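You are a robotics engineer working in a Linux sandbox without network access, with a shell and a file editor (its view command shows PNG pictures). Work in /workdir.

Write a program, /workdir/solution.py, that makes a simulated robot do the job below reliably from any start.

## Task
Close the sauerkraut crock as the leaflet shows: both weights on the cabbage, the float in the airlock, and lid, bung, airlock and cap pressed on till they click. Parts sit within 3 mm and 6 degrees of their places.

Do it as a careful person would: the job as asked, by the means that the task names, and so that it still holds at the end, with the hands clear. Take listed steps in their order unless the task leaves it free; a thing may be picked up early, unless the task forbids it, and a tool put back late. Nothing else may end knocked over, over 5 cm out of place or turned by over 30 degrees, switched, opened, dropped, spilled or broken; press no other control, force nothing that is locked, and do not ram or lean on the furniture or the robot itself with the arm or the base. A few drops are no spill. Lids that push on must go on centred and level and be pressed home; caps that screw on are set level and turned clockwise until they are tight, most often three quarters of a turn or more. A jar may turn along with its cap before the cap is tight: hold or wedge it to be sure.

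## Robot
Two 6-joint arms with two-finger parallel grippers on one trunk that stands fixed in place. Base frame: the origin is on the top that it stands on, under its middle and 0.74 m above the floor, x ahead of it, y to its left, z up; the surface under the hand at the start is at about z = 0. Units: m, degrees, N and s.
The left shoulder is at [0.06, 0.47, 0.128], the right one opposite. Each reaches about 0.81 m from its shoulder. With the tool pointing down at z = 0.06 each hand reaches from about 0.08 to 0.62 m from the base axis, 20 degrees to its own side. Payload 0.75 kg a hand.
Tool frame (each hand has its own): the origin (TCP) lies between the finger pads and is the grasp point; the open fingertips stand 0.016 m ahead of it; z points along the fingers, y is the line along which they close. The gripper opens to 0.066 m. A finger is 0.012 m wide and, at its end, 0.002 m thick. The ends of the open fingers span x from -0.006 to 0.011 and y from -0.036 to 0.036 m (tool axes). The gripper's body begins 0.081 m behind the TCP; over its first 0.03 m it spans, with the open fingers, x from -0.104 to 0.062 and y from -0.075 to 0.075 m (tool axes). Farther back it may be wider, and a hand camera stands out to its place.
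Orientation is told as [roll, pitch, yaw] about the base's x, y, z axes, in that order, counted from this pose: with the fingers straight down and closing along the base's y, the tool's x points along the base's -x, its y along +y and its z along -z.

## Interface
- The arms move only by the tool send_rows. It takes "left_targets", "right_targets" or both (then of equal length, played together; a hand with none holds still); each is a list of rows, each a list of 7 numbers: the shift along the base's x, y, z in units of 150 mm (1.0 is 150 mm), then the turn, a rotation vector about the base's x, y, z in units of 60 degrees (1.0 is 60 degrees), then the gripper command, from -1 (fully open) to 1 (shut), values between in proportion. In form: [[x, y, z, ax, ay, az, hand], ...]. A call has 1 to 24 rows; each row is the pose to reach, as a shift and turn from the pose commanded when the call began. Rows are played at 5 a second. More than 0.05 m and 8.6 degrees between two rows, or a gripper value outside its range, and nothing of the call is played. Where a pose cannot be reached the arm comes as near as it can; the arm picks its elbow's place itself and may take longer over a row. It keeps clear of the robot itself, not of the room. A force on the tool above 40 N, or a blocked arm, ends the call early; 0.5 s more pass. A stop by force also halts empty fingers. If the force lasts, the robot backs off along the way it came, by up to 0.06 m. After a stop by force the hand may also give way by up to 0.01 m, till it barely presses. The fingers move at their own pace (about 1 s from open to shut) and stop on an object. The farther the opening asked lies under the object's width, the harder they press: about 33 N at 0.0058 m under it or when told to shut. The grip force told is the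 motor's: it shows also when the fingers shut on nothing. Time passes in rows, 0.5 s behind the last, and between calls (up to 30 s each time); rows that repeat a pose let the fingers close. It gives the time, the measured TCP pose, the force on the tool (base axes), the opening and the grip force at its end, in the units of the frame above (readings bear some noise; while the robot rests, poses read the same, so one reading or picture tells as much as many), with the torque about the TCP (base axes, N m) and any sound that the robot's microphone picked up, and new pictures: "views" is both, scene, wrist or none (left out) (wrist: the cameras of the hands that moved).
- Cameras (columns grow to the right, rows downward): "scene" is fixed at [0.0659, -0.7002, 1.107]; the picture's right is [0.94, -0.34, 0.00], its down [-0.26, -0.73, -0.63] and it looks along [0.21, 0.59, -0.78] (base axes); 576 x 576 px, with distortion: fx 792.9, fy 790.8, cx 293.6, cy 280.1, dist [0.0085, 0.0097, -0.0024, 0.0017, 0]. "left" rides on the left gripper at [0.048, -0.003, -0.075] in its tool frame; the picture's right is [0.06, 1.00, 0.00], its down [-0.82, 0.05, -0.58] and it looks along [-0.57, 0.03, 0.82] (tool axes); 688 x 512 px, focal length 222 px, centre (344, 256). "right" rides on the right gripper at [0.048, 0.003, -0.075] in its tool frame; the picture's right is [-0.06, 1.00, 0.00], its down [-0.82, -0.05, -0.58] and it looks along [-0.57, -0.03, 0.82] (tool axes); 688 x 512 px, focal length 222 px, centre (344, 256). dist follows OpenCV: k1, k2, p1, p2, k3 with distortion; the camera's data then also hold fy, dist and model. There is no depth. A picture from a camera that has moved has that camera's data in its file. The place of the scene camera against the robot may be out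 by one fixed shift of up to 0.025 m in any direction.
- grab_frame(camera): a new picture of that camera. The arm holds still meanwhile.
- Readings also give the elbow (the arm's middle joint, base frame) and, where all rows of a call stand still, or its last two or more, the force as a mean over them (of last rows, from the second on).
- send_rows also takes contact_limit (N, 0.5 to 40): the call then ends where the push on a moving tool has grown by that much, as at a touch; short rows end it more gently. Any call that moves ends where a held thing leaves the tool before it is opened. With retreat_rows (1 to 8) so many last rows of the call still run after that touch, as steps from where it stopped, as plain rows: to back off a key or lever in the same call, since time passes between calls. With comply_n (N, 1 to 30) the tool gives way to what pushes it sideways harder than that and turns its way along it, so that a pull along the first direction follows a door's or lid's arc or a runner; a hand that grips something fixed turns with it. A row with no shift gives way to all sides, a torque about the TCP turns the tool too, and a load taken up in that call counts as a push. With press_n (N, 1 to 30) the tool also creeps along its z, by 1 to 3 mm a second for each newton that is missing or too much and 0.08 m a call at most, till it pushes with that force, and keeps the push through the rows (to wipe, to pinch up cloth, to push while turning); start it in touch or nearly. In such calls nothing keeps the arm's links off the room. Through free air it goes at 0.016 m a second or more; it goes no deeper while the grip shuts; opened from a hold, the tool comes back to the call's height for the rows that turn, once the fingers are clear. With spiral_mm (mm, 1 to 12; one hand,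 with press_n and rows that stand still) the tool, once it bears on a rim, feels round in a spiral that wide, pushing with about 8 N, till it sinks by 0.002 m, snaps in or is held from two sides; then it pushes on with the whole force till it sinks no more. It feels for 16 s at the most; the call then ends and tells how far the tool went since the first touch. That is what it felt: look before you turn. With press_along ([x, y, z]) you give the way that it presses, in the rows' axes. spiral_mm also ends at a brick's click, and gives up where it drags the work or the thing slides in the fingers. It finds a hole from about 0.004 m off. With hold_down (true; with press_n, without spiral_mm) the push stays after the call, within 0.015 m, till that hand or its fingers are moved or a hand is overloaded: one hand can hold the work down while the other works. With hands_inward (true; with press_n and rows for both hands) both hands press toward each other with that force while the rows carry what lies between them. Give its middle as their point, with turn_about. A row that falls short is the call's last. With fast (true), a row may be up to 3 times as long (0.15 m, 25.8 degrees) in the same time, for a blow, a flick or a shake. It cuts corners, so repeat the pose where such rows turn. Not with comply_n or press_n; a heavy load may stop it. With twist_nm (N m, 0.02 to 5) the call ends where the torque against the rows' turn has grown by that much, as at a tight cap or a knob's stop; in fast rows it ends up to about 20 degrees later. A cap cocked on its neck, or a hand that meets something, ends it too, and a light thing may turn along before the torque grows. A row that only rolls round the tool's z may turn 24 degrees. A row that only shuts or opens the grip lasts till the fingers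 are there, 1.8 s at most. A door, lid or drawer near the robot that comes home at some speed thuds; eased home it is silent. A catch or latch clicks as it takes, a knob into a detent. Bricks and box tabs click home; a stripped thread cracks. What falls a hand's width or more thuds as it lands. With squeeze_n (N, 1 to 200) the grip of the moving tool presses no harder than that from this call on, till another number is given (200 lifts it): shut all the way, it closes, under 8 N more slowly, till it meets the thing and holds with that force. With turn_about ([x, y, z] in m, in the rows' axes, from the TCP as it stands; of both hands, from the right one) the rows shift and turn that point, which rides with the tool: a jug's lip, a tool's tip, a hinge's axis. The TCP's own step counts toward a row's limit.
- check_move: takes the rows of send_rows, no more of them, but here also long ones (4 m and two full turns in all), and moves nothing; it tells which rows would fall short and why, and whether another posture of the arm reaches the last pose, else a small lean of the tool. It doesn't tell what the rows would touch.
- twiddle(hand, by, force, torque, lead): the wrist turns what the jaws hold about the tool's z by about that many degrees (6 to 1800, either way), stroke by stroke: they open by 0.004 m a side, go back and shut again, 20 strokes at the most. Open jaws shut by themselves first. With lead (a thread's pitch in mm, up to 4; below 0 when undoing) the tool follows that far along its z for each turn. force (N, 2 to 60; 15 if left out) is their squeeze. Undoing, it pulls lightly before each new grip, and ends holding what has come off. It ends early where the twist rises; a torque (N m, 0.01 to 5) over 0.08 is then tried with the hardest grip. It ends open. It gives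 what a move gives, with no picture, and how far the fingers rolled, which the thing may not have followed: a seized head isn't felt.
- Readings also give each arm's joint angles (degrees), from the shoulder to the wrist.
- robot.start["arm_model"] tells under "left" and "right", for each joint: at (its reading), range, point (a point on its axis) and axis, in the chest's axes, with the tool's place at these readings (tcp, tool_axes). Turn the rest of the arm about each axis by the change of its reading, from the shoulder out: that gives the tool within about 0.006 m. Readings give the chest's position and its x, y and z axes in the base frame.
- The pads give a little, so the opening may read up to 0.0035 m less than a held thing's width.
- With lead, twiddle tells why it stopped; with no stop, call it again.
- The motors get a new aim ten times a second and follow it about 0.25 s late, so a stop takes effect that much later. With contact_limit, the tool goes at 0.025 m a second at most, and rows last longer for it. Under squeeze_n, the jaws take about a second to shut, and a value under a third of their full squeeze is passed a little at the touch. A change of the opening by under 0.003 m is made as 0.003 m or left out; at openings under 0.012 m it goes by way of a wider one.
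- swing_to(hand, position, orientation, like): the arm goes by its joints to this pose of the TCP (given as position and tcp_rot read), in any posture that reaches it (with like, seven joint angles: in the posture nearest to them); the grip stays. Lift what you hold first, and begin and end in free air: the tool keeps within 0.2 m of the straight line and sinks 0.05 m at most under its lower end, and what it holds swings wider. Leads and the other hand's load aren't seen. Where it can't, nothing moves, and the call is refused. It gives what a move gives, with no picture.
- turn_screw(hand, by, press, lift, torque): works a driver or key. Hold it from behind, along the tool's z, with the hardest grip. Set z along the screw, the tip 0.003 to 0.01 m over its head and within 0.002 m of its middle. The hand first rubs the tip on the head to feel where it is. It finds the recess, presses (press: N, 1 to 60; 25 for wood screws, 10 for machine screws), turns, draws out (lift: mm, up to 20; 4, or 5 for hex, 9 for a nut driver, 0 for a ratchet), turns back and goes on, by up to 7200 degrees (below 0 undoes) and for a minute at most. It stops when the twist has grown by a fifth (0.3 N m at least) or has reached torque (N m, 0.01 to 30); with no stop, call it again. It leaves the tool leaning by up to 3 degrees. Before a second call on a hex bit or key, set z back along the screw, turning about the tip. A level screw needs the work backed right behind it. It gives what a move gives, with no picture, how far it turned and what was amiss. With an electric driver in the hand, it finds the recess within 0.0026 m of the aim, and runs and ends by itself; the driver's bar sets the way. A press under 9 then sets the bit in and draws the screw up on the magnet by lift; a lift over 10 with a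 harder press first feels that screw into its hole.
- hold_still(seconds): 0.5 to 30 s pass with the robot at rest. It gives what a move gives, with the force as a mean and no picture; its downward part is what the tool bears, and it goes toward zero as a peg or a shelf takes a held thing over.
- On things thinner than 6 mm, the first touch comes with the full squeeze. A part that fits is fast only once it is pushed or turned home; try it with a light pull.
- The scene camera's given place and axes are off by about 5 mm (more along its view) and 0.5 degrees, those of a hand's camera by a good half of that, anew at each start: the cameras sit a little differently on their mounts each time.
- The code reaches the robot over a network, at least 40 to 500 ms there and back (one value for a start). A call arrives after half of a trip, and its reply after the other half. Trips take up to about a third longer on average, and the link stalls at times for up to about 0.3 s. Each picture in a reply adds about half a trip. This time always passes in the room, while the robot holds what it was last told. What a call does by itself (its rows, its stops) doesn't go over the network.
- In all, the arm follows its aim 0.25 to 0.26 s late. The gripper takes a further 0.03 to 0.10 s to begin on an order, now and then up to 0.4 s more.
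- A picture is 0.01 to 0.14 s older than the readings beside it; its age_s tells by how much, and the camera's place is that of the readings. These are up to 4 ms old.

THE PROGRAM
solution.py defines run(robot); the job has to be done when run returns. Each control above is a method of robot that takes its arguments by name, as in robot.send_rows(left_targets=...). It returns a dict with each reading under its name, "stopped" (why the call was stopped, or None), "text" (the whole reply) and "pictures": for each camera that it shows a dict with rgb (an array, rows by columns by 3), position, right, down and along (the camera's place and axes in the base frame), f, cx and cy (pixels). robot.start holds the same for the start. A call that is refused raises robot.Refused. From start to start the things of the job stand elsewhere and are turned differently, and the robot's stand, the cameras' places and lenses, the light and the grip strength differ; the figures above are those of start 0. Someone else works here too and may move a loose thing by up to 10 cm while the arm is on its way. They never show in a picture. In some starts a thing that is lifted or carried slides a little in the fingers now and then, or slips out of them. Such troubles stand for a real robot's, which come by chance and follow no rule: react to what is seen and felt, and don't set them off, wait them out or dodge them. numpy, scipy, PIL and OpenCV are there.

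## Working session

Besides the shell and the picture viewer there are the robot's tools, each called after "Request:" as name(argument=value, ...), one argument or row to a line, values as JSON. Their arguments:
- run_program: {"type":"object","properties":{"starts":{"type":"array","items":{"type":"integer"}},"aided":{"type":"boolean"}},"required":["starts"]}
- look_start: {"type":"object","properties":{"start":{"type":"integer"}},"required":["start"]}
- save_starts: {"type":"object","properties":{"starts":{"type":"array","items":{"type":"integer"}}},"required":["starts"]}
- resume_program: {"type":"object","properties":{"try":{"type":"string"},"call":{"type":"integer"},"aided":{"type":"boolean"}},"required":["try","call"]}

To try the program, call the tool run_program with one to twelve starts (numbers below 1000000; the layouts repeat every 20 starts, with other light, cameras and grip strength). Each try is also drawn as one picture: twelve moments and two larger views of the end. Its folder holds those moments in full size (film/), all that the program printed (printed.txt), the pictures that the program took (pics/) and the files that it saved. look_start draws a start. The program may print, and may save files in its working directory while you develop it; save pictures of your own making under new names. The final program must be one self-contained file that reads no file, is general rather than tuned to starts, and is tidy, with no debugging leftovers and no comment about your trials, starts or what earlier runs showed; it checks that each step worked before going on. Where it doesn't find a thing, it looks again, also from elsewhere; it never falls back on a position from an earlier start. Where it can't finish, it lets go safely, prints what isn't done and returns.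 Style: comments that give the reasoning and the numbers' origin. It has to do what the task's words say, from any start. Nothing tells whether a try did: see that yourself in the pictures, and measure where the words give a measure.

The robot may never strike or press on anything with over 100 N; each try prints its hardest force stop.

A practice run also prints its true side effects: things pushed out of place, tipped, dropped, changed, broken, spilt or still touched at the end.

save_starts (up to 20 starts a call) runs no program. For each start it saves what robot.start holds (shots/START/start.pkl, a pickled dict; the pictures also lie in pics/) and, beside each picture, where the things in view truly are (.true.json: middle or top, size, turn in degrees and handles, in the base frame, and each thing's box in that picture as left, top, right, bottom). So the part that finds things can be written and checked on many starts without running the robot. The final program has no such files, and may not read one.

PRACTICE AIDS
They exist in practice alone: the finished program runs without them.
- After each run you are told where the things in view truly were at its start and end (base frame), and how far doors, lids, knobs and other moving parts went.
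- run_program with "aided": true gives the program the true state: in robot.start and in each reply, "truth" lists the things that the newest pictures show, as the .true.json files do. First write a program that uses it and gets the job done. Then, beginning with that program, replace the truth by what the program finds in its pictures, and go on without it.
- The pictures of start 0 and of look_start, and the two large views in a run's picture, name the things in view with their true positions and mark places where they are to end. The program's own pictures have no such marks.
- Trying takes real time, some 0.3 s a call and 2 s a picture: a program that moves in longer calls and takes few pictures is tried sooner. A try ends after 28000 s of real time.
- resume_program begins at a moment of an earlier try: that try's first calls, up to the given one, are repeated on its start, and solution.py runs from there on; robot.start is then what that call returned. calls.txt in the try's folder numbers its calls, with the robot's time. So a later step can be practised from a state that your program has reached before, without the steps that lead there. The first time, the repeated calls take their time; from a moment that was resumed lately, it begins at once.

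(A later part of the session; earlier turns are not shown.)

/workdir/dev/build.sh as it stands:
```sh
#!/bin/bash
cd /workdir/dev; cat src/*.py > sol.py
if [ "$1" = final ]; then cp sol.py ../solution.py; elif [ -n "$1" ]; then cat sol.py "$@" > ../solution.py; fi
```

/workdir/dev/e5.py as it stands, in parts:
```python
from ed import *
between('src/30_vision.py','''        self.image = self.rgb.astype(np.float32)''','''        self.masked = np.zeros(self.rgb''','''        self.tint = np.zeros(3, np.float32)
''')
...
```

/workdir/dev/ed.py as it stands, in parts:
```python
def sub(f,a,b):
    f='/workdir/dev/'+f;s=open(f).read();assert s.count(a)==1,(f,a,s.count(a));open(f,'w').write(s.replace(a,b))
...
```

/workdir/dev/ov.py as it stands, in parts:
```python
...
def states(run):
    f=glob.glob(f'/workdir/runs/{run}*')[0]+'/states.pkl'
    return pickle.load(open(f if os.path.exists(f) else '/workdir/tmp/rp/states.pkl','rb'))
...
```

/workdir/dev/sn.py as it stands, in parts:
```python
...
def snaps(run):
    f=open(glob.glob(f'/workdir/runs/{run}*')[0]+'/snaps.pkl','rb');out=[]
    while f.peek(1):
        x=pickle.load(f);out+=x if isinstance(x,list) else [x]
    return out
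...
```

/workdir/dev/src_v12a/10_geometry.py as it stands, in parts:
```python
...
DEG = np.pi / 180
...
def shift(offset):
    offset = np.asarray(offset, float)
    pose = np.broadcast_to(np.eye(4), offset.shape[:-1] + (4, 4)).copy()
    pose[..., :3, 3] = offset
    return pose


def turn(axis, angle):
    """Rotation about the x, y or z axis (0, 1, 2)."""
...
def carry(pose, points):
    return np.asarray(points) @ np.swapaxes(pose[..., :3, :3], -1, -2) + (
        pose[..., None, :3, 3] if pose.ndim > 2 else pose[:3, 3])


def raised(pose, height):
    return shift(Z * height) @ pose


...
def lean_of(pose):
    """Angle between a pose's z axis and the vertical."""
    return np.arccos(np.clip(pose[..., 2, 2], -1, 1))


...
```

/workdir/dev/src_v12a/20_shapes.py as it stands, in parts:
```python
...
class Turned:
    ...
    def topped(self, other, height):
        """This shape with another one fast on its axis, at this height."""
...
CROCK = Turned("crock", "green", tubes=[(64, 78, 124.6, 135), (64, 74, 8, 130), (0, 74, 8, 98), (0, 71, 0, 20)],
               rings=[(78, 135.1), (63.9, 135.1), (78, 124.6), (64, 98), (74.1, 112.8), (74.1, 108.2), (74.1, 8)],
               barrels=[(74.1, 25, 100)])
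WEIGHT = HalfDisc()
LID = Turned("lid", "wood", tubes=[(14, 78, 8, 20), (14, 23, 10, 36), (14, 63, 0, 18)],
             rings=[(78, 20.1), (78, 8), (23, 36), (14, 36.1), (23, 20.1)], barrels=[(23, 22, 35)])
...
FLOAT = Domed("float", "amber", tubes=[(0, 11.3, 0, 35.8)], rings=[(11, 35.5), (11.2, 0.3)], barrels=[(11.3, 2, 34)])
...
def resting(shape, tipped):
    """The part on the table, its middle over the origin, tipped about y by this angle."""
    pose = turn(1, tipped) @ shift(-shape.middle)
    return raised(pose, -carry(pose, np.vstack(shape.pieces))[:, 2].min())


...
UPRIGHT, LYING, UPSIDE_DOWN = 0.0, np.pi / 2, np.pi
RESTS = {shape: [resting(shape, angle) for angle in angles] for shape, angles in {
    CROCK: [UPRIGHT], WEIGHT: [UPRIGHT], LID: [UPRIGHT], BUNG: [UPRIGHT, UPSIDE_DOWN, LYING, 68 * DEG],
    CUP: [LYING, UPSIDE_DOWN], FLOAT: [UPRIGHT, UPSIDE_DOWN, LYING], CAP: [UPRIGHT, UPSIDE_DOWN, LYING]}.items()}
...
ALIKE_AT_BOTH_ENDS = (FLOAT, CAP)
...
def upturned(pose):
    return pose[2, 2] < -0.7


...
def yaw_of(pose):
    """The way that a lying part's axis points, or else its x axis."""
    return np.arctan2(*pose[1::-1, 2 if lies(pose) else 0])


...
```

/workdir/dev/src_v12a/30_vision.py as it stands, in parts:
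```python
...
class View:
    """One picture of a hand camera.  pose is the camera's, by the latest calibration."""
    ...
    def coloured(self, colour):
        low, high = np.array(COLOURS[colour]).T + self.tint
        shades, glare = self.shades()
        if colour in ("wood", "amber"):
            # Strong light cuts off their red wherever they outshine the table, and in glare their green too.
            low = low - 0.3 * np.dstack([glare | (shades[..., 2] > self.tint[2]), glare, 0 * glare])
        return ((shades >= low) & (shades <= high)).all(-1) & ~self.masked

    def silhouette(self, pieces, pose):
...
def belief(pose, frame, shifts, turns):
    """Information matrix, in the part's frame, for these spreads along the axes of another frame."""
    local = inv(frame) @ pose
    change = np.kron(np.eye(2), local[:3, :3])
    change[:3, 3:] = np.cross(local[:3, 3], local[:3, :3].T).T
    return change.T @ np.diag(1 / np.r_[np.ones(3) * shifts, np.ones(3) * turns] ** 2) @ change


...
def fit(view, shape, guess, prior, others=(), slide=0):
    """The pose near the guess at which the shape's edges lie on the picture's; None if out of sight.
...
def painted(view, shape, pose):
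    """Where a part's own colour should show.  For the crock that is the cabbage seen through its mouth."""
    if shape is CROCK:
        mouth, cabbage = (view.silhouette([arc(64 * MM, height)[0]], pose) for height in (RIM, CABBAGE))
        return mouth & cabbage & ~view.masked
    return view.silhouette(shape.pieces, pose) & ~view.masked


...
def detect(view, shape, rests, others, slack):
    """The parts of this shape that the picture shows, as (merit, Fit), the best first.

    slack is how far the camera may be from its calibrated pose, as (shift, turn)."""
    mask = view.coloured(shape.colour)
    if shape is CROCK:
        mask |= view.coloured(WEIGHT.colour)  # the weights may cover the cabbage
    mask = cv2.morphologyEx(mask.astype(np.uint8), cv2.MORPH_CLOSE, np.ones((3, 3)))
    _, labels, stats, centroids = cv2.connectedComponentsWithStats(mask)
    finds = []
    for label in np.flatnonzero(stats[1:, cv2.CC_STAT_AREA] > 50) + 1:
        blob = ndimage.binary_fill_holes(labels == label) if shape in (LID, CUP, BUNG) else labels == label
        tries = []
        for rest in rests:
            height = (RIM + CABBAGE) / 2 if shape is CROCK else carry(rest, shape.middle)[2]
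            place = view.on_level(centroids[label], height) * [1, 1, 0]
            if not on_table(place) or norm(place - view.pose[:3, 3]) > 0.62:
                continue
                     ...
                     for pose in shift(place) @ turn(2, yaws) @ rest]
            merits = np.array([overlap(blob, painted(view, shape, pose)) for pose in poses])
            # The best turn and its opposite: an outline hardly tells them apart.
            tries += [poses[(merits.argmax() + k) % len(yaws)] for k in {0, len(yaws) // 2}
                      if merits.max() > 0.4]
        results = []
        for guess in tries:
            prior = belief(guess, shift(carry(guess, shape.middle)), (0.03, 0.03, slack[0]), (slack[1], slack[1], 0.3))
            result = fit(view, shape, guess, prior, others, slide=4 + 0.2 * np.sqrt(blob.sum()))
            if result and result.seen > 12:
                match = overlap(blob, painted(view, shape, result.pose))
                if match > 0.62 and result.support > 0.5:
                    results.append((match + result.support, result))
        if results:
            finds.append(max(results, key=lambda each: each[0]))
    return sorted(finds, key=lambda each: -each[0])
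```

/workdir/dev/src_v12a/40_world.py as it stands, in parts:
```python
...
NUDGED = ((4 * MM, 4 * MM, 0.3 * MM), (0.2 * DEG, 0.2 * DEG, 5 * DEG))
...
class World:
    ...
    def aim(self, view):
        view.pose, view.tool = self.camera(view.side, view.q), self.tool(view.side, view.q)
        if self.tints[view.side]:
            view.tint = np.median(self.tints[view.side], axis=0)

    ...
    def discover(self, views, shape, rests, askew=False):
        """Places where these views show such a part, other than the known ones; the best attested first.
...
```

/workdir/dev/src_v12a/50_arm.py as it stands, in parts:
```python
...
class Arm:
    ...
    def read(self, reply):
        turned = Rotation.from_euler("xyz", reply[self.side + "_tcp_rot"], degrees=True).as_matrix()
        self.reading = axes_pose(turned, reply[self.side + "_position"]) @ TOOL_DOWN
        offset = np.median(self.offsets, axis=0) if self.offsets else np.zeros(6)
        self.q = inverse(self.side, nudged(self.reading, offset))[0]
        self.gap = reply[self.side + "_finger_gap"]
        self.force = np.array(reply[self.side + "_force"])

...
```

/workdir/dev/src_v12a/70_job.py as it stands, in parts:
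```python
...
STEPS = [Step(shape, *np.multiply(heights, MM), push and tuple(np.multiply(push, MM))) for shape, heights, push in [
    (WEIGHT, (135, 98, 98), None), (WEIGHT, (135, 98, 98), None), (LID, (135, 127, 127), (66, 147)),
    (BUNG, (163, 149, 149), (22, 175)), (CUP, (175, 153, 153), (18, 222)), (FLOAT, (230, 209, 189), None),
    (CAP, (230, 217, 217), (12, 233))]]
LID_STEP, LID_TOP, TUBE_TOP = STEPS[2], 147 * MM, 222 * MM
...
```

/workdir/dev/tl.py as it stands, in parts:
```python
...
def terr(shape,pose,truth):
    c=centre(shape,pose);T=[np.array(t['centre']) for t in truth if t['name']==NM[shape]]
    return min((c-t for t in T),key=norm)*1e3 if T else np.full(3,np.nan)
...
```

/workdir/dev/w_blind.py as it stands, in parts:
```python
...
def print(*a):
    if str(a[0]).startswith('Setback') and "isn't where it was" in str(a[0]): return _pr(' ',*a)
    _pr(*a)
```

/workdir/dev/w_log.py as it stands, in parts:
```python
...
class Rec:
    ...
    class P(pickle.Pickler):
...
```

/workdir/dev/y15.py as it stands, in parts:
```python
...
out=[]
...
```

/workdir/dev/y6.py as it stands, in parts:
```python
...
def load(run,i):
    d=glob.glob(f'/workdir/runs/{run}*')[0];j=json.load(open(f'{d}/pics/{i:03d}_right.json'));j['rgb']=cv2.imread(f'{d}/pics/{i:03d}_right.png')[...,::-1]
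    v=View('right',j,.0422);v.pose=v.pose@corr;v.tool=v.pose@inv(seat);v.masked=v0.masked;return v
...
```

```bash
cd /workdir/dev; cat sn.py; echo ------; cat y22.py | head -60; echo -----; cat y23.py | head -60; ls /workdir/runs/062_start636; grep -n "WEIGHT =" -A6 src/20_shapes.py; grep -n "^CROCK" -B2 -A6 src/20_shapes.py; grep -n "^RESTS" -B12 -A10 src/*.py
```

```text
from tl import *
import io
class Stub:
    class Refused(Exception): pass
def snaps(run):
    f=open(glob.glob(f'/workdir/runs/{run}*')[0]+'/snaps.pkl','rb');out=[]
    while f.peek(1):
        x=pickle.load(f);out+=x if isinstance(x,list) else [x]
    return out
def load(run,k=-1):
    call,b=snaps(run)[k]
    class U(pickle.Unpickler):
        def persistent_load(s,n): return None if n=='robot' else getattr(sol,n)
    d=U(io.BytesIO(b)).load();job=Job.__new__(Job);w=job.world=World();vars(w).update(d['world'])
    def part(v): p=Part.__new__(Part);vars(p).update(v);return p
    w.parts=[part(v) for v in w.parts];job.arms=[]
    for a in d['arms']:
        arm=Arm.__new__(Arm);vars(arm).update(a);arm.world=w;arm.load=arm.load and part(arm.load);job.arms.append(arm)
    job.planner=Planner(w,job.arms);job.planner.shunned=d['shunned'];job.crock=w.parts[d['crock']]
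    job.fitted=[w.parts[i] if i is not None else Part(CAP,np.eye(4),FOUND) for i in d['fitted']]
    for st in STEPS[:len(job.fitted)]:
        if st.push: job.crock.shape=job.crock.shape.topped(st.shape,st.seat)
    job.call=call;return job
def roommap(job):
    w=job.world;im=np.zeros(w.bare.shape+(3,),np.uint8);im[w.bare]=(200,200,200);H=(w.room<0).sum(2);im[H>0]=np.stack([0*H,np.clip(H*12,0,255),0*H+255],-1)[H>0]
    im=cv2.resize(im,None,fx=5,fy=5,interpolation=cv2.INTER_NEAREST)
    for p in w.parts:
        i,j=((p.middle-TABLE[0,0])[:2]/CELL*5+2.5).astype(int);cv2.circle(im,(j,i),int(p.shape.radius/CELL*5),(255,0,0),1)
    return np.ascontiguousarray(im[::-1,::-1])
------
from y16 import *
class Outline(Turned):
    """far half of the top ring only"""
    def __init__(s,*a,near=None,**k): super().__init__(*a,**k);s.near=near and arc(near[0]*MM,near[1]*MM)
    def edges(s,eye):
        P,S=super().edges(eye);n=len(s.rings[0][0])
        r=norm(P[:n,:2],axis=1);facing=(P[:n,:2]@eye[:2])/r>r   # wall below faces the eye
        soft=facing&(eye[2]>s.height)
        keep=np.r_[~soft,np.ones(len(P)-n,bool)];P,S=P[keep],S[keep]
        if s.near and eye[2]>s.height:
            p,st=s.near;r=norm(p[:,:2],axis=1);m=(p[:,:2]@eye[:2])/r>r;P,S=np.vstack([P,p[m]]),np.vstack([S,st[m]])
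        return P,S
def mk(C,ring,**k): return C('float','amber',tubes=[(0,11.3,0,35.8)],rings=[ring,(11.2,.3)],barrels=[(11.3,2,34)],**k)
V={'now':FLOAT,'r11.0':mk(Turned,(11.0,35.5)),'r11.2':mk(Turned,(11.2,35.3)),'out11.0':mk(Outline,(11.0,35.5)),'out11.2':mk(Outline,(11.2,35.3)),'out11.2/35.6':mk(Outline,(11.2,35.6)),'out11.3':mk(Outline,(11.3,35.0)),'two':mk(Outline,(11.2,35.3),near=(10.4,35.8))}
def go(d):
    out={}
    for kind in ('after','hover'):
        r=d[kind]
        if not r or 'airlock float' not in r['tr'] or 'airlock cup' not in r['tr']: continue
        v,crock=view(r);true=np.array(r['tr']['airlock float']['centre'])-r['tr']['airlock cup']['centre'];A=axes(v)
        if kind=='hover' and not r['st']['carried']: continue
        p0=r['st']['carried'][0][1] if kind=='hover' else None
        f=fit(v,FULL,crock,belief(crock,crock@shift(FULL.middle),.8*MM,.25*DEG),[(FLOAT,p0 if kind=='hover' else crock@shift(Z*.189))],3);c1=f.pose if f else crock
        for k,sh in V.items():
            if kind=='after':
                g=shift(carry(c1,Z*.189));f=fit(v,sh,g,belief(g,g@shift(sh.middle),(4*MM,4*MM,.8*MM),.3*DEG),[(FULL,c1)],6)
            else: f=fit(v,sh,p0,belief(p0,v.tool@shift(PAD),MM,.3*DEG),[],3)
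            if f: out[kind,k]=np.r_[A@(carry(f.pose,sh.middle)-carry(c1,Z*.1915)-true)[:2]*1e3,(carry(f.pose,sh.middle)-carry(c1,Z*.1915)-true)[2]*1e3,f.support,f.seen]
            else: out[kind,k]=np.r_[np.nan,np.nan,np.nan,0,0]
    return out
if __name__=='__main__':
    with Pool(2) as P: R=P.map(go,[d for d in D if d['name']=='float'])
    for kind in('after','hover'):
        for k in V:
            e=np.array([x[kind,k] for x in R if (kind,k) in x])
            print(f'{kind} {k:13s} n',len(e),'mean',np.nanmean(e[:,:3],0),'sd',np.nanstd(e[:,:3],0),'sup',np.percentile(e[:,3],[0,2,10,50]),'seen',np.percentile(e[:,4],[0,50]))
-----
from y16 import *
def go(d):
    r=d['after']
    if not r: return None
    v,crock=view(r);out=[]
    f=fit(v,FULL,crock,belief(crock,crock@shift(FULL.middle),.8*MM,.25*DEG),[],3);c1=f.pose if f else crock
    g=shift(carry(c1,Z*.189))
    for sp in(4,5.7):
      for slide in(3,min(25,2.5*sp*MM*222/norm(carry(g,FLOAT.middle)-v.pose[:3,3]))):
        f=fit(v,FLOAT,g,belief(g,g@shift(FLOAT.middle),(sp*MM,sp*MM,.85*MM),.35*DEG),[(FULL,c1)],slide)
        out+=[f.support*(f.seen>12) if f else 0,norm((f.pose-g)[:3,3])*1e3 if f else 0]
    return out
if __name__=='__main__':
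  for name in('airlock','float'):
    with Pool(2) as P: R=np.array([x for x in P.map(go,[d for d in D if d['name']==name]) if x])
    print(name,len(R));print(np.percentile(R,[0,2,10,50,90,98,100],axis=0))
calls.txt
detail.txt
film
film.png
log.pkl
pics
printed.txt
snaps.pkl
solution.py
states.pkl
142:WEIGHT = HalfDisc()
143-LID = Turned("lid", "wood", tubes=[(14, 78, 8, 20), (14, 23, 10, 36), (14, 63, 0, 18)],
144-             rings=[(78, 20.1), (78, 8), (23, 36), (14, 36.1), (23, 20.1)], barrels=[(23, 22, 35)])
145-BUNG = Turned("bung", "black", tubes=[(6, 18, 14, 26), (6, 12.5, 0, 24)],
146-              rings=[(17.5, 25.8), (17.9, 14.2), (6, 26), (12.2, 0.3)], barrels=[(17.9, 15, 25)])
147-CUP = Turned("airlock", "pale", tubes=[(15.7, 18.5, 22, 77), (0, 18.5, 22, 25), (0, 4.7, 0, 24)],
148-             rings=[(18.3, 77), (18.3, 22), (3.2, 0.2)], barrels=[(18.3, 24, 75), (4.7, 5, 20)])
137-
138-RIM, CABBAGE = 135 * MM, 98 * MM
139:CROCK = Turned("crock", "green", tubes=[(64, 78, 124.6, 135), (64, 74, 8, 130), (0, 74, 8, 98), (0, 71, 0, 20)],
140-               rings=[(78, 135.1), (63.9, 135.1), (78, 124.6), (64, 98), (74.1, 112.8), (74.1, 108.2), (74.1, 8)],
141-               barrels=[(74.1, 25, 100)])
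142-WEIGHT = HalfDisc()
143-LID = Turned("lid", "wood", tubes=[(14, 78, 8, 20), (14, 23, 10, 36), (14, 63, 0, 18)],
144-             rings=[(78, 20.1), (78, 8), (23, 36), (14, 36.1), (23, 20.1)], barrels=[(23, 22, 35)])
145-BUNG = Turned("bung", "black", tubes=[(6, 18, 14, 26), (6, 12.5, 0, 24)],
src/20_shapes.py-152-             rings=[(21.6, 15.1), (21.6, 0.4)], barrels=[(21.6, 2, 14)])
src/20_shapes.py-153-
src/20_shapes.py-154-
src/20_shapes.py-155-def resting(shape, tipped):
src/20_shapes.py-156-    """The part on the table, its middle over the origin, tipped about y by this angle."""
src/20_shapes.py-157-    pose = turn(1, tipped) @ shift(-shape.middle)
src/20_shapes.py-158-    return raised(pose, -carry(pose, np.vstack(shape.pieces))[:, 2].min())
src/20_shapes.py-159-
src/20_shapes.py-160-
src/20_shapes.py-161-# How each part can lie.  The first way is the usual one; the others follow a fall.
src/20_shapes.py-162-# On its side the bung may rest on its flange alone, or tip onto the end of its cone.
src/20_shapes.py-163-UPRIGHT, LYING, UPSIDE_DOWN = 0.0, np.pi / 2, np.pi
src/20_shapes.py:164:RESTS = {shape: [resting(shape, angle) for angle in angles] for shape, angles in {
src/20_shapes.py-165-    CROCK: [UPRIGHT], WEIGHT: [UPRIGHT], LID: [UPRIGHT], BUNG: [UPRIGHT, UPSIDE_DOWN, LYING, 68 * DEG],
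src/20_shapes.py-166-    CUP: [LYING, UPSIDE_DOWN], FLOAT: [UPRIGHT, UPSIDE_DOWN, LYING], CAP: [UPRIGHT, UPSIDE_DOWN, LYING]}.items()}
src/20_shapes.py-167-# These have the same outline either way up; only trying them on tells which end is open.
src/20_shapes.py-168-ALIKE_AT_BOTH_ENDS = (FLOAT, CAP)
src/20_shapes.py-169-
src/20_shapes.py-170-
src/20_shapes.py-171-def lies(pose):
src/20_shapes.py-172-    return abs(pose[2, 2]) < 0.7
src/20_shapes.py-173-
src/20_shapes.py-174-
```

```bash
cd /workdir/dev; cat tl.py; sed -n 1,60p y16.py; sed -n 60,140p src/20_shapes.py; python - <<'E'
import pickle,cv2,numpy as np
L=pickle.load(open('/workdir/runs/062_start636/log.pkl','rb'))
ims=[]
for i in list(range(128,170)):
    for c,p in L[i][2]['pictures'].items():
        im=cv2.imdecode(p['rgb'],1);cv2.putText(im,f'{i}{c}',(5,25),0,.8,(0,0,255),2);ims.append(im)
print(len(ims))
ims=ims[:6]
cv2.imwrite('/workdir/tmp/m.png',np.vstack([np.hstack(ims[:3]),np.hstack(ims[3:6])]))
E
```

```text
from sol import *
import sol,pickle,json,time,eng,glob,sys
from mont import mont
np.set_printoptions(precision=2,suppress=True,linewidth=200)
NM={CROCK:'sauerkraut crock',WEIGHT:'crock weight',LID:'crock lid',BUNG:'rubber bung',CUP:'airlock cup',FLOAT:'airlock float',CAP:'airlock cap'}
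def centre(shape,pose): return carry(pose,[0,.0315,.0153]) if shape is WEIGHT else carry(pose,shape.middle)
def terr(shape,pose,truth):
    c=centre(shape,pose);T=[np.array(t['centre']) for t in truth if t['name']==NM[shape]]
    return min((c-t for t in T),key=norm)*1e3 if T else np.full(3,np.nan)
def draw(view,things,scale=1,others=()):
    im=cv2.resize(view.rgb[...,::-1],None,fx=scale,fy=scale,interpolation=cv2.INTER_CUBIC)
    for sh,p in things:
        _,px,_=view.visible_edges(sh,p,[t for t in things if t[1] is not p])
        for x,y in (px+.5)*scale-.5: cv2.circle(im,(int(round(x)),int(round(y))),0 if scale<2 else 1,(255,0,255),-1)
    return np.ascontiguousarray(im[::-1,::-1])
import pickle,sys
from sol import *
from multiprocessing import Pool
np.set_printoptions(precision=2,suppress=True,linewidth=200)
D=pickle.load(open('/workdir/tmp/hov.pkl','rb'))
NM=dict(float='airlock float',cap='airlock cap');SH=dict(float=FLOAT,cap=CAP)
FULL=CROCK
for s in STEPS[2:5]: FULL=FULL.topped(s.shape,s.seat)
def view(r):
    p=dict(r['pic']);p['rgb']=cv2.imdecode(p['rgb'],1)[...,::-1];st=r['st']
    v=View(st['side'],p,st['gap']);v.pose,v.tool=st['pose'],st['tool'];v.masked=np.unpackbits(st['masked']).reshape(v.masked.shape)>0
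    crock=[t[1] for t in st['things'] if t[0].startswith('crock')][0]
    return v,crock
def axes(v): y=v.tool[:2,1]/norm(v.tool[:2,1]);a=np.array([y[1],-y[0]]);return np.array([y,a])
RIMS=Turned('rim','pale',tubes=[(15.7,18.5,22,77)],rings=[(18.3,77),(15.7,77)],barrels=[])
RIM1=Turned('rim','pale',tubes=[(15.7,18.5,22,77)],rings=[(18.3,77)],barrels=[])
def one(d):
    r=d['hover']
    if not r or NM[d['name']] not in r['tr'] or 'airlock cup' not in r['tr'] or not r['st']['carried']: return None
    v,crock=view(r);sh=SH[d['name']];held=r['st']['carried'][0][1]
    true=(np.array(r['tr'][NM[d['name']]]['centre'])-r['tr']['airlock cup']['centre'])
    cup=raised(crock,0) @ shift(Z*.153);res={}
    def rel(h,c): return (carry(h,sh.middle)-carry(c,CUP.middle))
    res['now']=rel(held,cup)
    oth=[(sh,held)]
    f=fit(v,FULL,crock,belief(crock,crock,(3*MM,3*MM,.5*MM),.2*DEG),oth,3);c1=f.pose@shift(Z*.153) if f else cup
    res['crock']=rel(held,c1)
    cs={}
    for n,s in (('cup',CUP),('rims',RIMS),('rim1',RIM1)):
        f=fit(v,s,cup,belief(cup,cup@shift(Z*.077),(2*MM,2*MM,.5*MM),.2*DEG),oth,0);cs[n]=f.pose if f else cup
        res[n]=rel(held,cs[n])
    pad=v.tool@shift(PAD)
    f=fit(v,sh,held,belief(held,pad,(2*MM,2*MM,.5*MM),1*DEG),[],0);h=f.pose if f else held
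    res['free']=rel(h,cup);res['free+rim1']=rel(h,cs['rim1']);res['free+rims']=rel(h,cs['rims'])
    A=axes(v)
    return {k:np.r_[A@(x-true)[:2],(x-true)[2]]*1e3 for k,x in res.items()}|dict(side=v.side)
if __name__=='__main__':
  for name in ('float','cap'):
    with Pool(8) as P: R=[x for x in P.map(one,[d for d in D if d['name']==name]) if x]
    print(name,len(R))
    for k in R[0]:
        if k=='side': continue
        e=np.array([x[k] for x in R]);L=np.array([x['side']=='left' for x in R])
        print(f'{k:10s} mean',e.mean(0),'L',e[L].mean(0),'sd',e.std(0),'r pct',np.percentile(norm(e[:,:2],axis=1),[50,90,97,100]))
    def distance(self, points):
        r, z = np.hypot(points[..., 0], points[..., 1]), points[..., 2]
        return np.minimum.reduce([
            box_distance(np.maximum(r - outer, inner - r) if inner else r - outer, np.maximum(z - high, low - z))
            for inner, outer, low, high in self.tubes])

    def topped(self, other, height):
        """This shape with another one fast on its axis, at this height."""
        both = copy.copy(self)
        both.tubes = np.vstack([self.tubes, other.tubes + [0, 0, height, height]])
        both.barrels = np.vstack([self.barrels, other.barrels + [0, height, height]])
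        both.rings = self.rings + [(points + Z * height, steps) for points, steps in other.rings]
        both.pieces = self.pieces + [piece + Z * height for piece in other.pieces]
        both.height = height + other.height
        both.middle = Z * both.height / 2
        return both


class Domed(Turned):
    """A round part whose top edge is so rounded that it shows only as part of the outline."""

    def edges(self, eye):
        points, steps = super().edges(eye)
        wall_shows = ((eye - points) * points)[:, :2].sum(1) > 0
        sharp = ~wall_shows | (points[:, 2] < self.height - MM) | (eye[2] < self.height)
        return points[sharp], steps[sharp]


class HalfDisc:
    """A weight: half a disc on the +y side of its frame, with a bar along x to hold it by."""
    name, colour, round = "weight", "clay", False
    radius, flat, thickness, taper, height = 61.8 * MM, 1.5 * MM, 15 * MM, 1.2 * MM, 31 * MM
    bar_length, bar_width, bar_y = 46 * MM, 12 * MM, 26.3 * MM
    middle = np.array([0, bar_y, thickness / 2])

    def __init__(self):
        curves = []
        for inset, height in ((self.taper, 0), (0, self.thickness)):
            radius, flat = self.radius - inset, self.flat + inset
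            cut = np.arcsin(flat / radius)
            curves += [arc(radius, height, cut, np.pi - cut), segment([-radius, flat, height], [radius, flat, height])]
        self.points, self.steps = joined(curves)
        bar = itertools.product(np.array([-0.5, 0.5]) * self.bar_length,
                                np.array([-0.5, 0.5]) * self.bar_width + self.bar_y, (self.thickness, self.height))
        self.pieces = [self.points, np.array(list(bar))]

    def edges(self, eye):
        """The disc's outline only: soft shadows blur the bar's edges and those between two faces."""
        outwards = np.cross(self.steps, Z) / norm(self.steps, axis=1, keepdims=True) - Z * self.taper / self.thickness
        wall_shows = ((eye - self.points) * outwards).sum(1) > 0
        face_shows = (eye[2] > self.points[:, 2]) == (self.points[:, 2] > 0)
        return self.points[wall_shows != face_shows], self.steps[wall_shows != face_shows]

    def distance(self, points):
        x, y, z = np.moveaxis(points, -1, 0)
        inset = self.taper * np.clip(1 - z / self.thickness, 0, 1)
        disc = box_distance(np.hypot(x, y) - self.radius + inset, self.flat + inset - y,
                            np.maximum(z - self.thickness, -z))
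        bar = box_distance(abs(x) - self.bar_length / 2, abs(y - self.bar_y) - self.bar_width / 2,
                           np.maximum(z - self.height, -z))
        return np.minimum(disc, bar)


class Fingers:
    """The straight edges of the open fingers, in the tool frame."""
    round = False
    LINES = [(-0.0027, 0.0003, 0.012), (-0.02, 0.0051, -0.035),
             (0.0098, 0.0022, 0.012), (0.0153, 0.0143, -0.015),
             (-0.001, 0.0, FINGER_TIP), (0.0085, 0.0, FINGER_TIP)]

    def __init__(self, gap):
        self.curves = joined([segment(*ends) for finger in on_fingers(self.LINES, gap)
                              for ends in finger.reshape(-1, 2, 3)])

    def edges(self, eye):
        return self.curves


RIM, CABBAGE = 135 * MM, 98 * MM
CROCK = Turned("crock", "green", tubes=[(64, 78, 124.6, 135), (64, 74, 8, 130), (0, 74, 8, 98), (0, 71, 0, 20)],
               rings=[(78, 135.1), (63.9, 135.1), (78, 124.6), (64, 98), (74.1, 112.8), (74.1, 108.2), (74.1, 8)],
10
```

View /workdir/tmp/m.png

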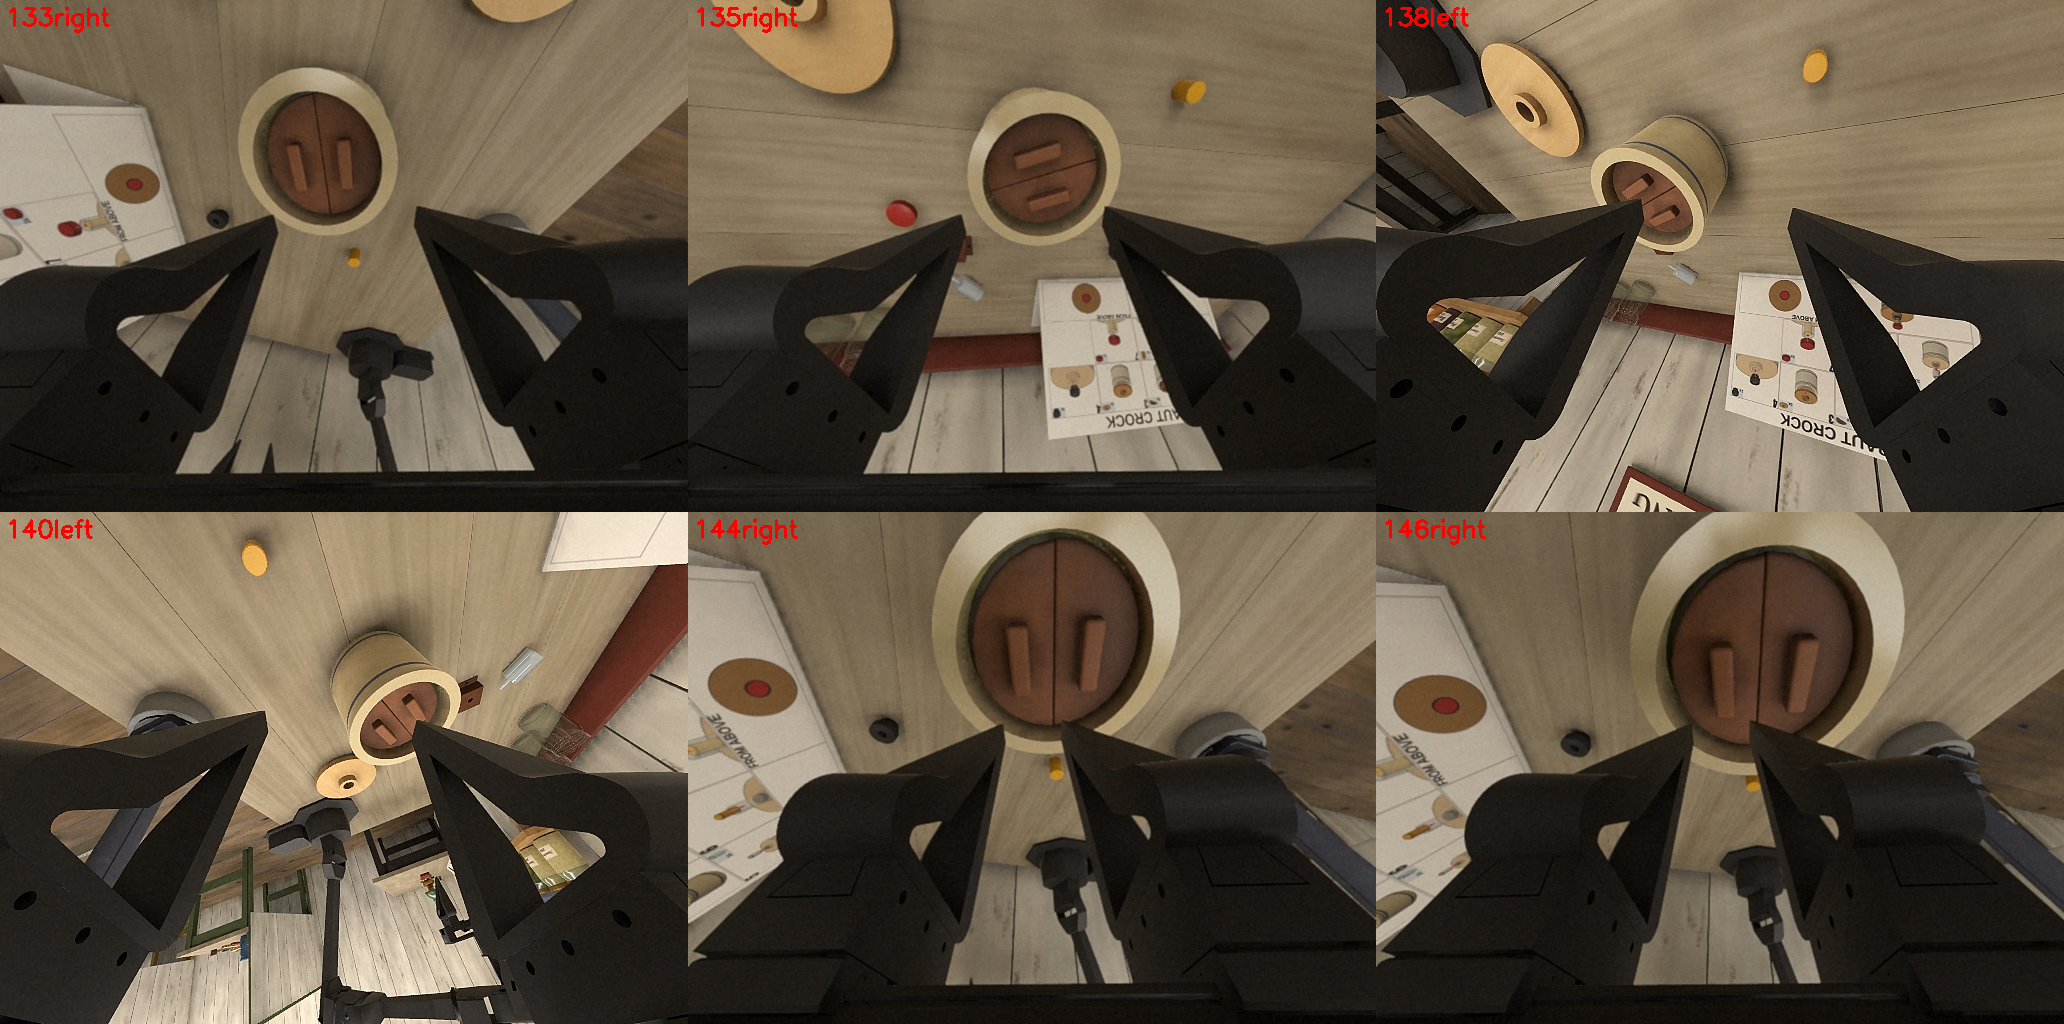

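```bash
cd /workdir/dev; cat > y25.py <<'E'
from sn import *
import sys
run=sys.argv[1];calls=list(map(int,sys.argv[2].split(',')))
S=snaps(run);k=max(i for i,(c,_) in enumerate(S) if c<=calls[0]);job=load(run,k);w=job.world
L=pickle.load(open(glob.glob(f'/workdir/runs/{run}*')[0]+'/log.pkl','rb'));ST=pickle.load(open(glob.glob(f'/workdir/runs/{run}*')[0]+'/states.pkl','rb'))
def view(i):
    (side,p),=L[i][2]['pictures'].items();p=dict(p);p['rgb']=cv2.imdecode(p['rgb'],1)[...,::-1];st=ST[i,side]
    v=View(side,p,st['gap']);v.masked=np.unpackbits(st['masked']).reshape(v.masked.shape)>0;w.aim(v);return v
step=STEPS[len(job.fitted)]
floor = step.seat if step.shape in (WEIGHT, LID) else LID_TOP
rests = [raised(rest, height) for height in (0, floor) for rest in RESTS[step.shape] if not (upturned(rest) and step.shape in ALIKE_AT_BOTH_ENDS)]
rests += [raised(resting(step.shape, UPRIGHT), height) for height in (step.seat, step.mouth)]
print([(p.shape.name,np.round(p.middle*1e3)) for p in w.parts])
for i in calls:
    v=view(i);T=L[i][2]['truth']
    for n,r in enumerate(rests):
      for askew in (0,1):
        for pl in w.discover([v],step.shape,[r],askew):
            m,_,f=pl[0];print(i,'rest',n,'askew',askew,round(m,2),'sup',round(f.support,2),'seen',round(f.seen),terr(step.shape,f.pose,T),round(lean_of(f.pose)/DEG))
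E
./build.sh >/dev/null; python y25.py 062_start636 133,135,138,140
```

```text
[('crock', array([311., -77.,  68.])), ('lid', array([ 184., -307.,   19.])), ('cap', array([ 423., -282.,    8.])), ('bung', array([493., 120.,  13.])), ('float', array([222., 119.,  18.])), ('airlock', array([ 588., -196.,   18.])), ('weight', array([287., -86., 106.]))]
133 rest 3 askew 0 1.18 sup 0.55 seen 82 [ 19.29 -19.6   28.71] 1
135 rest 3 askew 0 1.28 sup 0.63 seen 79 [-0.17  7.53 31.68] 1
135 rest 3 askew 1 1.32 sup 0.66 seen 81 [-1.1   8.65 32.48] 7
138 rest 1 askew 0 1.25 sup 0.56 seen 33 [-18.29  -7.28   0.06] 0
138 rest 1 askew 1 1.32 sup 0.59 seen 38 [-27.17  -1.07   9.74] 7
138 rest 2 askew 0 1.25 sup 0.56 seen 33 [-18.29  -7.28   0.06] 0
138 rest 2 askew 1 1.32 sup 0.59 seen 38 [-27.17  -1.07   9.74] 7
138 rest 3 askew 0 1.61 sup 0.74 seen 53 [ 8.79 34.58 36.12] 2
138 rest 3 askew 1 1.66 sup 0.8 seen 54 [ 7.28 35.07 37.42] 6
140 rest 3 askew 0 1.41 sup 0.6 seen 61 [15.9  38.55 34.55] 2
140 rest 3 askew 1 1.56 sup 0.74 seen 57 [12.62 39.43 37.36] 5
```

```bash
cd /workdir/dev; PYTHONPATH=. python - <<'E'
from ed import *
sub('src/30_vision.py','''    slack is how far the camera may be from its calibrated pose, as (shift, turn)."""
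    mask = view.coloured(shape.colour)
''','''    slack is how far the camera may be from its calibrated pose, as (shift, turn)."""
    # Side by side the two weights make one patch of colour, so the one that is known is left out.
    view = copy.copy(view)
    for pose in [pose for other, pose in others if other is shape]:
        view.masked = view.masked | view.silhouette(shape.pieces, pose)
    mask = view.coloured(shape.colour)
''')
E
./build.sh >/dev/null; python y25.py 062_start636 133,135,138,140,144,146
```

```text
[('crock', array([311., -77.,  68.])), ('lid', array([ 184., -307.,   19.])), ('cap', array([ 423., -282.,    8.])), ('bung', array([493., 120.,  13.])), ('float', array([222., 119.,  18.])), ('airlock', array([ 588., -196.,   18.])), ('weight', array([287., -86., 106.]))]
133 rest 1 askew 0 1.9 sup 0.92 seen 39 [ 2.36 -4.22 -0.76] 1
133 rest 1 askew 1 1.97 sup 1.0 seen 38 [ 3.7  -3.8  -3.51] 1
133 rest 2 askew 0 1.9 sup 0.92 seen 39 [ 2.36 -4.22 -0.76] 1
133 rest 2 askew 1 1.97 sup 1.0 seen 38 [ 3.7  -3.8  -3.51] 1
135 rest 1 askew 0 1.25 sup 0.54 seen 40 [-20.42  -1.66   0.77] 0
135 rest 1 askew 1 1.25 sup 0.53 seen 38 [-22.79   1.44   1.41] 11
135 rest 2 askew 0 1.25 sup 0.54 seen 40 [-20.42  -1.66   0.77] 0
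135 rest 2 askew 1 1.25 sup 0.53 seen 38 [-22.79   1.44   1.41] 11
138 rest 1 askew 0 1.3 sup 0.58 seen 25 [ 3.01 -0.13  1.24] 0
138 rest 1 askew 1 1.34 sup 0.63 seen 35 [-15.61   9.21  16.63] 10
138 rest 2 askew 0 1.3 sup 0.58 seen 25 [ 3.01 -0.13  1.24] 0
138 rest 2 askew 1 1.34 sup 0.63 seen 35 [-15.61   9.21  16.63] 10
138 rest 3 askew 0 1.47 sup 0.78 seen 29 [-27.    12.89  34.84] 1
138 rest 3 askew 1 1.4 sup 0.72 seen 34 [-35.99  19.64  43.92] 7
140 rest 1 askew 1 1.58 sup 0.87 seen 21 [ 13.1  -10.65   5.17] 10
140 rest 2 askew 1 1.58 sup 0.87 seen 21 [ 13.1  -10.65   5.17] 10
140 rest 3 askew 0 1.47 sup 0.76 seen 22 [-10.01   8.03  35.14] 1
140 rest 3 askew 1 1.5 sup 0.8 seen 18 [-10.24   9.22  35.46] 1
144 rest 1 askew 0 1.52 sup 0.56 seen 56 [ 2.64 -5.86 -0.93] 0
144 rest 1 askew 1 1.97 sup 1.0 seen 39 [ 2.22 -0.44 -4.53] 1
144 rest 2 askew 0 1.52 sup 0.56 seen 56 [ 2.64 -5.86 -0.93] 0
144 rest 2 askew 1 1.97 sup 1.0 seen 39 [ 2.22 -0.44 -4.53] 1
144 rest 3 askew 0 1.32 sup 0.66 seen 59 [  8.52 -16.25  27.04] 0
144 rest 3 askew 1 1.19 sup 0.52 seen 60 [  8.05 -16.37  34.41] 9
146 rest 1 askew 0 1.79 sup 0.81 seen 37 [ 1.68 -2.66 -0.64] 0
146 rest 1 askew 1 1.77 sup 0.8 seen 41 [ 2.1   0.58 -5.65] 3
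146 rest 2 askew 0 1.79 sup 0.81 seen 37 [ 1.68 -2.66 -0.64] 0
146 rest 2 askew 1 1.77 sup 0.8 seen 41 [ 2.1   0.58 -5.65] 3
146 rest 3 askew 0 1.37 sup 0.65 seen 54 [  8.9  -15.18  26.49] 0
146 rest 3 askew 1 1.4 sup 0.67 seen 55 [  8.57 -14.73  31.52] 5
```

```bash
cd /workdir/dev; PYTHONPATH=. python - <<'E'
from ed import *
f='src/30_vision.py'
sub(f,'''    # Side by side the two weights make one patch of colour, so the one that is known is left out.
    view = copy.copy(view)
    for pose in [pose for other, pose in others if other is shape]:
        view.masked = view.masked | view.silhouette(shape.pieces, pose)
    mask = view.coloured(shape.colour)
''','''    # Side by side the two weights make one patch of colour, so the one that is known is left out of it.
    whole, view = view, copy.copy(view)
    for pose in [pose for other, pose in others if other is shape]:
        view.masked = view.masked | view.silhouette(shape.pieces, pose)
    mask = view.coloured(shape.colour)
''')
sub(f,"result = fit(view, shape, guess, prior, others, slide=4","result = fit(whole, shape, guess, prior, others, slide=4")
E
./build.sh >/dev/null; python y25.py 062_start636 133,135,138,140,144,146 | grep -v "rest 2"; cat y15.py; ls -d /workdir/runs/0[56]* | wc -l; ls /workdir/runs/*/states.pkl | wc -l; df -h /workdir | tail -1
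```

```text
[('crock', array([311., -77.,  68.])), ('lid', array([ 184., -307.,   19.])), ('cap', array([ 423., -282.,    8.])), ('bung', array([493., 120.,  13.])), ('float', array([222., 119.,  18.])), ('airlock', array([ 588., -196.,   18.])), ('weight', array([287., -86., 106.]))]
133 rest 1 askew 0 1.88 sup 0.9 seen 40 [ 1.87 -2.58 -2.07] 1
135 rest 1 askew 0 1.31 sup 0.6 seen 41 [-20.17  -1.68   0.39] 0
135 rest 1 askew 1 1.23 sup 0.54 seen 36 [-18.48   2.6   -3.65] 3
138 rest 1 askew 0 1.38 sup 0.61 seen 34 [-16.35  -3.66   2.29] 0
138 rest 1 askew 1 1.37 sup 0.69 seen 36 [-8.14  8.28 14.15] 8
140 rest 1 askew 0 1.53 sup 0.74 seen 27 [ 10.28 -13.98  -1.06] 0
140 rest 1 askew 1 1.7 sup 0.85 seen 37 [ 2.72 -1.14 13.49] 12
140 rest 3 askew 0 1.27 sup 0.59 seen 47 [-12.83  11.28  38.21] 0
140 rest 3 askew 1 1.31 sup 0.6 seen 41 [-16.54   9.62  41.79] 3
144 rest 1 askew 0 1.97 sup 1.0 seen 46 [ 1.56  0.94 -4.28] 0
144 rest 1 askew 1 1.87 sup 0.9 seen 67 [ 1.09  0.24 -0.98] 3
144 rest 3 askew 0 1.18 sup 0.52 seen 79 [  8.48 -16.27  27.28] 0
146 rest 1 askew 0 1.94 sup 0.97 seen 70 [ 0.57 -0.38  0.2 ] 1
146 rest 1 askew 1 1.84 sup 0.87 seen 69 [ 1.64  0.11 -2.4 ] 3
146 rest 3 askew 1 1.22 sup 0.51 seen 75 [  8.62 -16.3   30.11] 4
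# dataset of hover pictures (before the release) and pictures after it, with truth
import glob,re,sys,numpy as np,pickle,os,cv2
out=[]
for f in sorted(sum([glob.glob(f'/workdir/runs/{p}*/detail.txt') for p in sys.argv[1:]],[])):
    t=open(f).read()
    if not os.path.exists(f[:-10]+'states.pkl') or not os.path.exists(f[:-10]+'log.pkl') or 'insert float' not in t: continue
    L=pickle.load(open(f[:-10]+'log.pkl','rb'));S=pickle.load(open(f[:-10]+'states.pkl','rb'))
    for name in ('float','cap','airlock','bung','lid','weight'):
        blks=[b for b in t.split('== ') if b.startswith('insert '+name)]
        if not blks: continue
        blk=blks[-1];looks=[int(x) for x in re.findall(r'\[(\d+)\] t\d+ look',blk)]
        if ('Setback' in blk and "float isn't where" not in blk) or len(looks)<3: continue
        def rec(i):
            keys=[k for k in S if k[0]==i]
            if not keys: return None
            return dict(st=S[keys[0]],pic=L[i][2]['pictures'][keys[0][1]],tr={x['name']:x for x in L[i][2].get('truth') or []})
        low=[l for l in blk.split('\n') if l.startswith('   lower')]
        out.append(dict(run=f.split('/')[3],name=name,high=rec(looks[0]),hover=rec(looks[1]),after=rec(looks[2]) if len(looks)==3 else None,blk=blk))
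pickle.dump(out,open('/workdir/tmp/hov.pkl','wb'));print(len(out))
81
212
/dev/vda        252G   22G   60G  27% /
```

```bash
cd /workdir/dev; cat > y26.py <<'E'
from sn import *
import re,os
from multiprocessing import Pool
def go(f):
  try:
    t=open(f).read();d=f[:-10];run=f.split('/')[3]
    if 'insert cap' not in t or not all(os.path.exists(d+x) for x in('states.pkl','log.pkl','snaps.pkl')): return []
    L=pickle.load(open(d+'log.pkl','rb'));S=pickle.load(open(d+'states.pkl','rb'));w=load(run,0).world
    out=[];nw=0
    for blk in t.split('== '):
        name=blk.split()[1] if blk.startswith('insert ') else None
        looks=[int(x) for x in re.findall(r'\[(\d+)\] t\d+ look',blk)]
        if name not in('weight','airlock','float') or 'Setback' in blk or len(looks)!=3: continue
        (k,),i=[k for k in S if k[0]==looks[2]],looks[2];st=S[k];p=dict(L[i][2]['pictures'][k[1]]);p['rgb']=cv2.imdecode(p['rgb'],1)[...,::-1]
        v=View(k[1],p,st['gap']);v.pose,v.tool=st['pose'],st['tool'];v.masked=np.unpackbits(st['masked']).reshape(v.masked.shape)>0;v.tint=np.median(w.tints[k[1]],0)
        crock=[x[1] for x in st['things'] if x[0].startswith('crock')][0];W=[x[1] for x in st['things'] if x[0]=='weight' and x[1][2,3]>.05]
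        if name=='weight':
            if not W: continue
            sh,g,oth,pres=WEIGHT,shift(carry(crock,Z*.098))@turn(2,yaw_of(W[0])+np.pi),[(CROCK,crock),(WEIGHT,W[0])],len(W)==2
        else:
            F=CROCK
            for s in STEPS[2:5]: F=F.topped(s.shape,s.seat)
            sh,g,oth,pres=FLOAT,shift(carry(crock,Z*.189)),[(F,crock)],name=='float'
        r=fit(v,sh,g,belief(g,g,*NUDGED),oth,4)
        share=v.coloured(sh.colour)[painted(v,sh,r.pose if r else g)].mean()
        out.append((sh.name,pres,r.support*(r.seen>12) if r else 0,share,run))
    return out
  except Exception as e: return [('err',repr(e),0,0,f)]
if __name__=='__main__':
    with Pool(4) as P: R=sum(P.map(go,sorted(glob.glob('/workdir/runs/0[456]*/detail.txt'))),[])
    print([r for r in R if r[0]=='err'][:3])
    for n in('weight','float'):
        for p in(False,True):
            e=np.array([r[2:4] for r in R if r[:2]==(n,p)]);print(n,p,len(e),'sup',np.percentile(e[:,0],[0,2,10,50,90,98,100]),'share',np.percentile(e[:,1],[0,2,10,50,90,98,100]))
E
time python y26.py
```

```text
[]
weight False 44 sup [0.29 0.35 0.42 0.63 0.79 0.82 0.82] share [0.   0.   0.   0.01 0.04 0.07 0.1 ]
weight True 45 sup [0.55 0.66 0.82 0.9  0.94 0.96 0.96] share [0.81 0.82 0.88 0.94 0.98 0.99 0.99]
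float False 40 sup [0.   0.04 0.1  0.28 0.39 0.47 0.52] share [0. 0. 0. 0. 0. 0. 0.]
float True 37 sup [0.84 0.85 0.87 0.91 0.95 0.98 1.  ] share [0.09 0.24 0.33 0.48 0.6  0.69 0.78]
real	0m7.579s
user	0m9.939s
sys	0m3.589s
```

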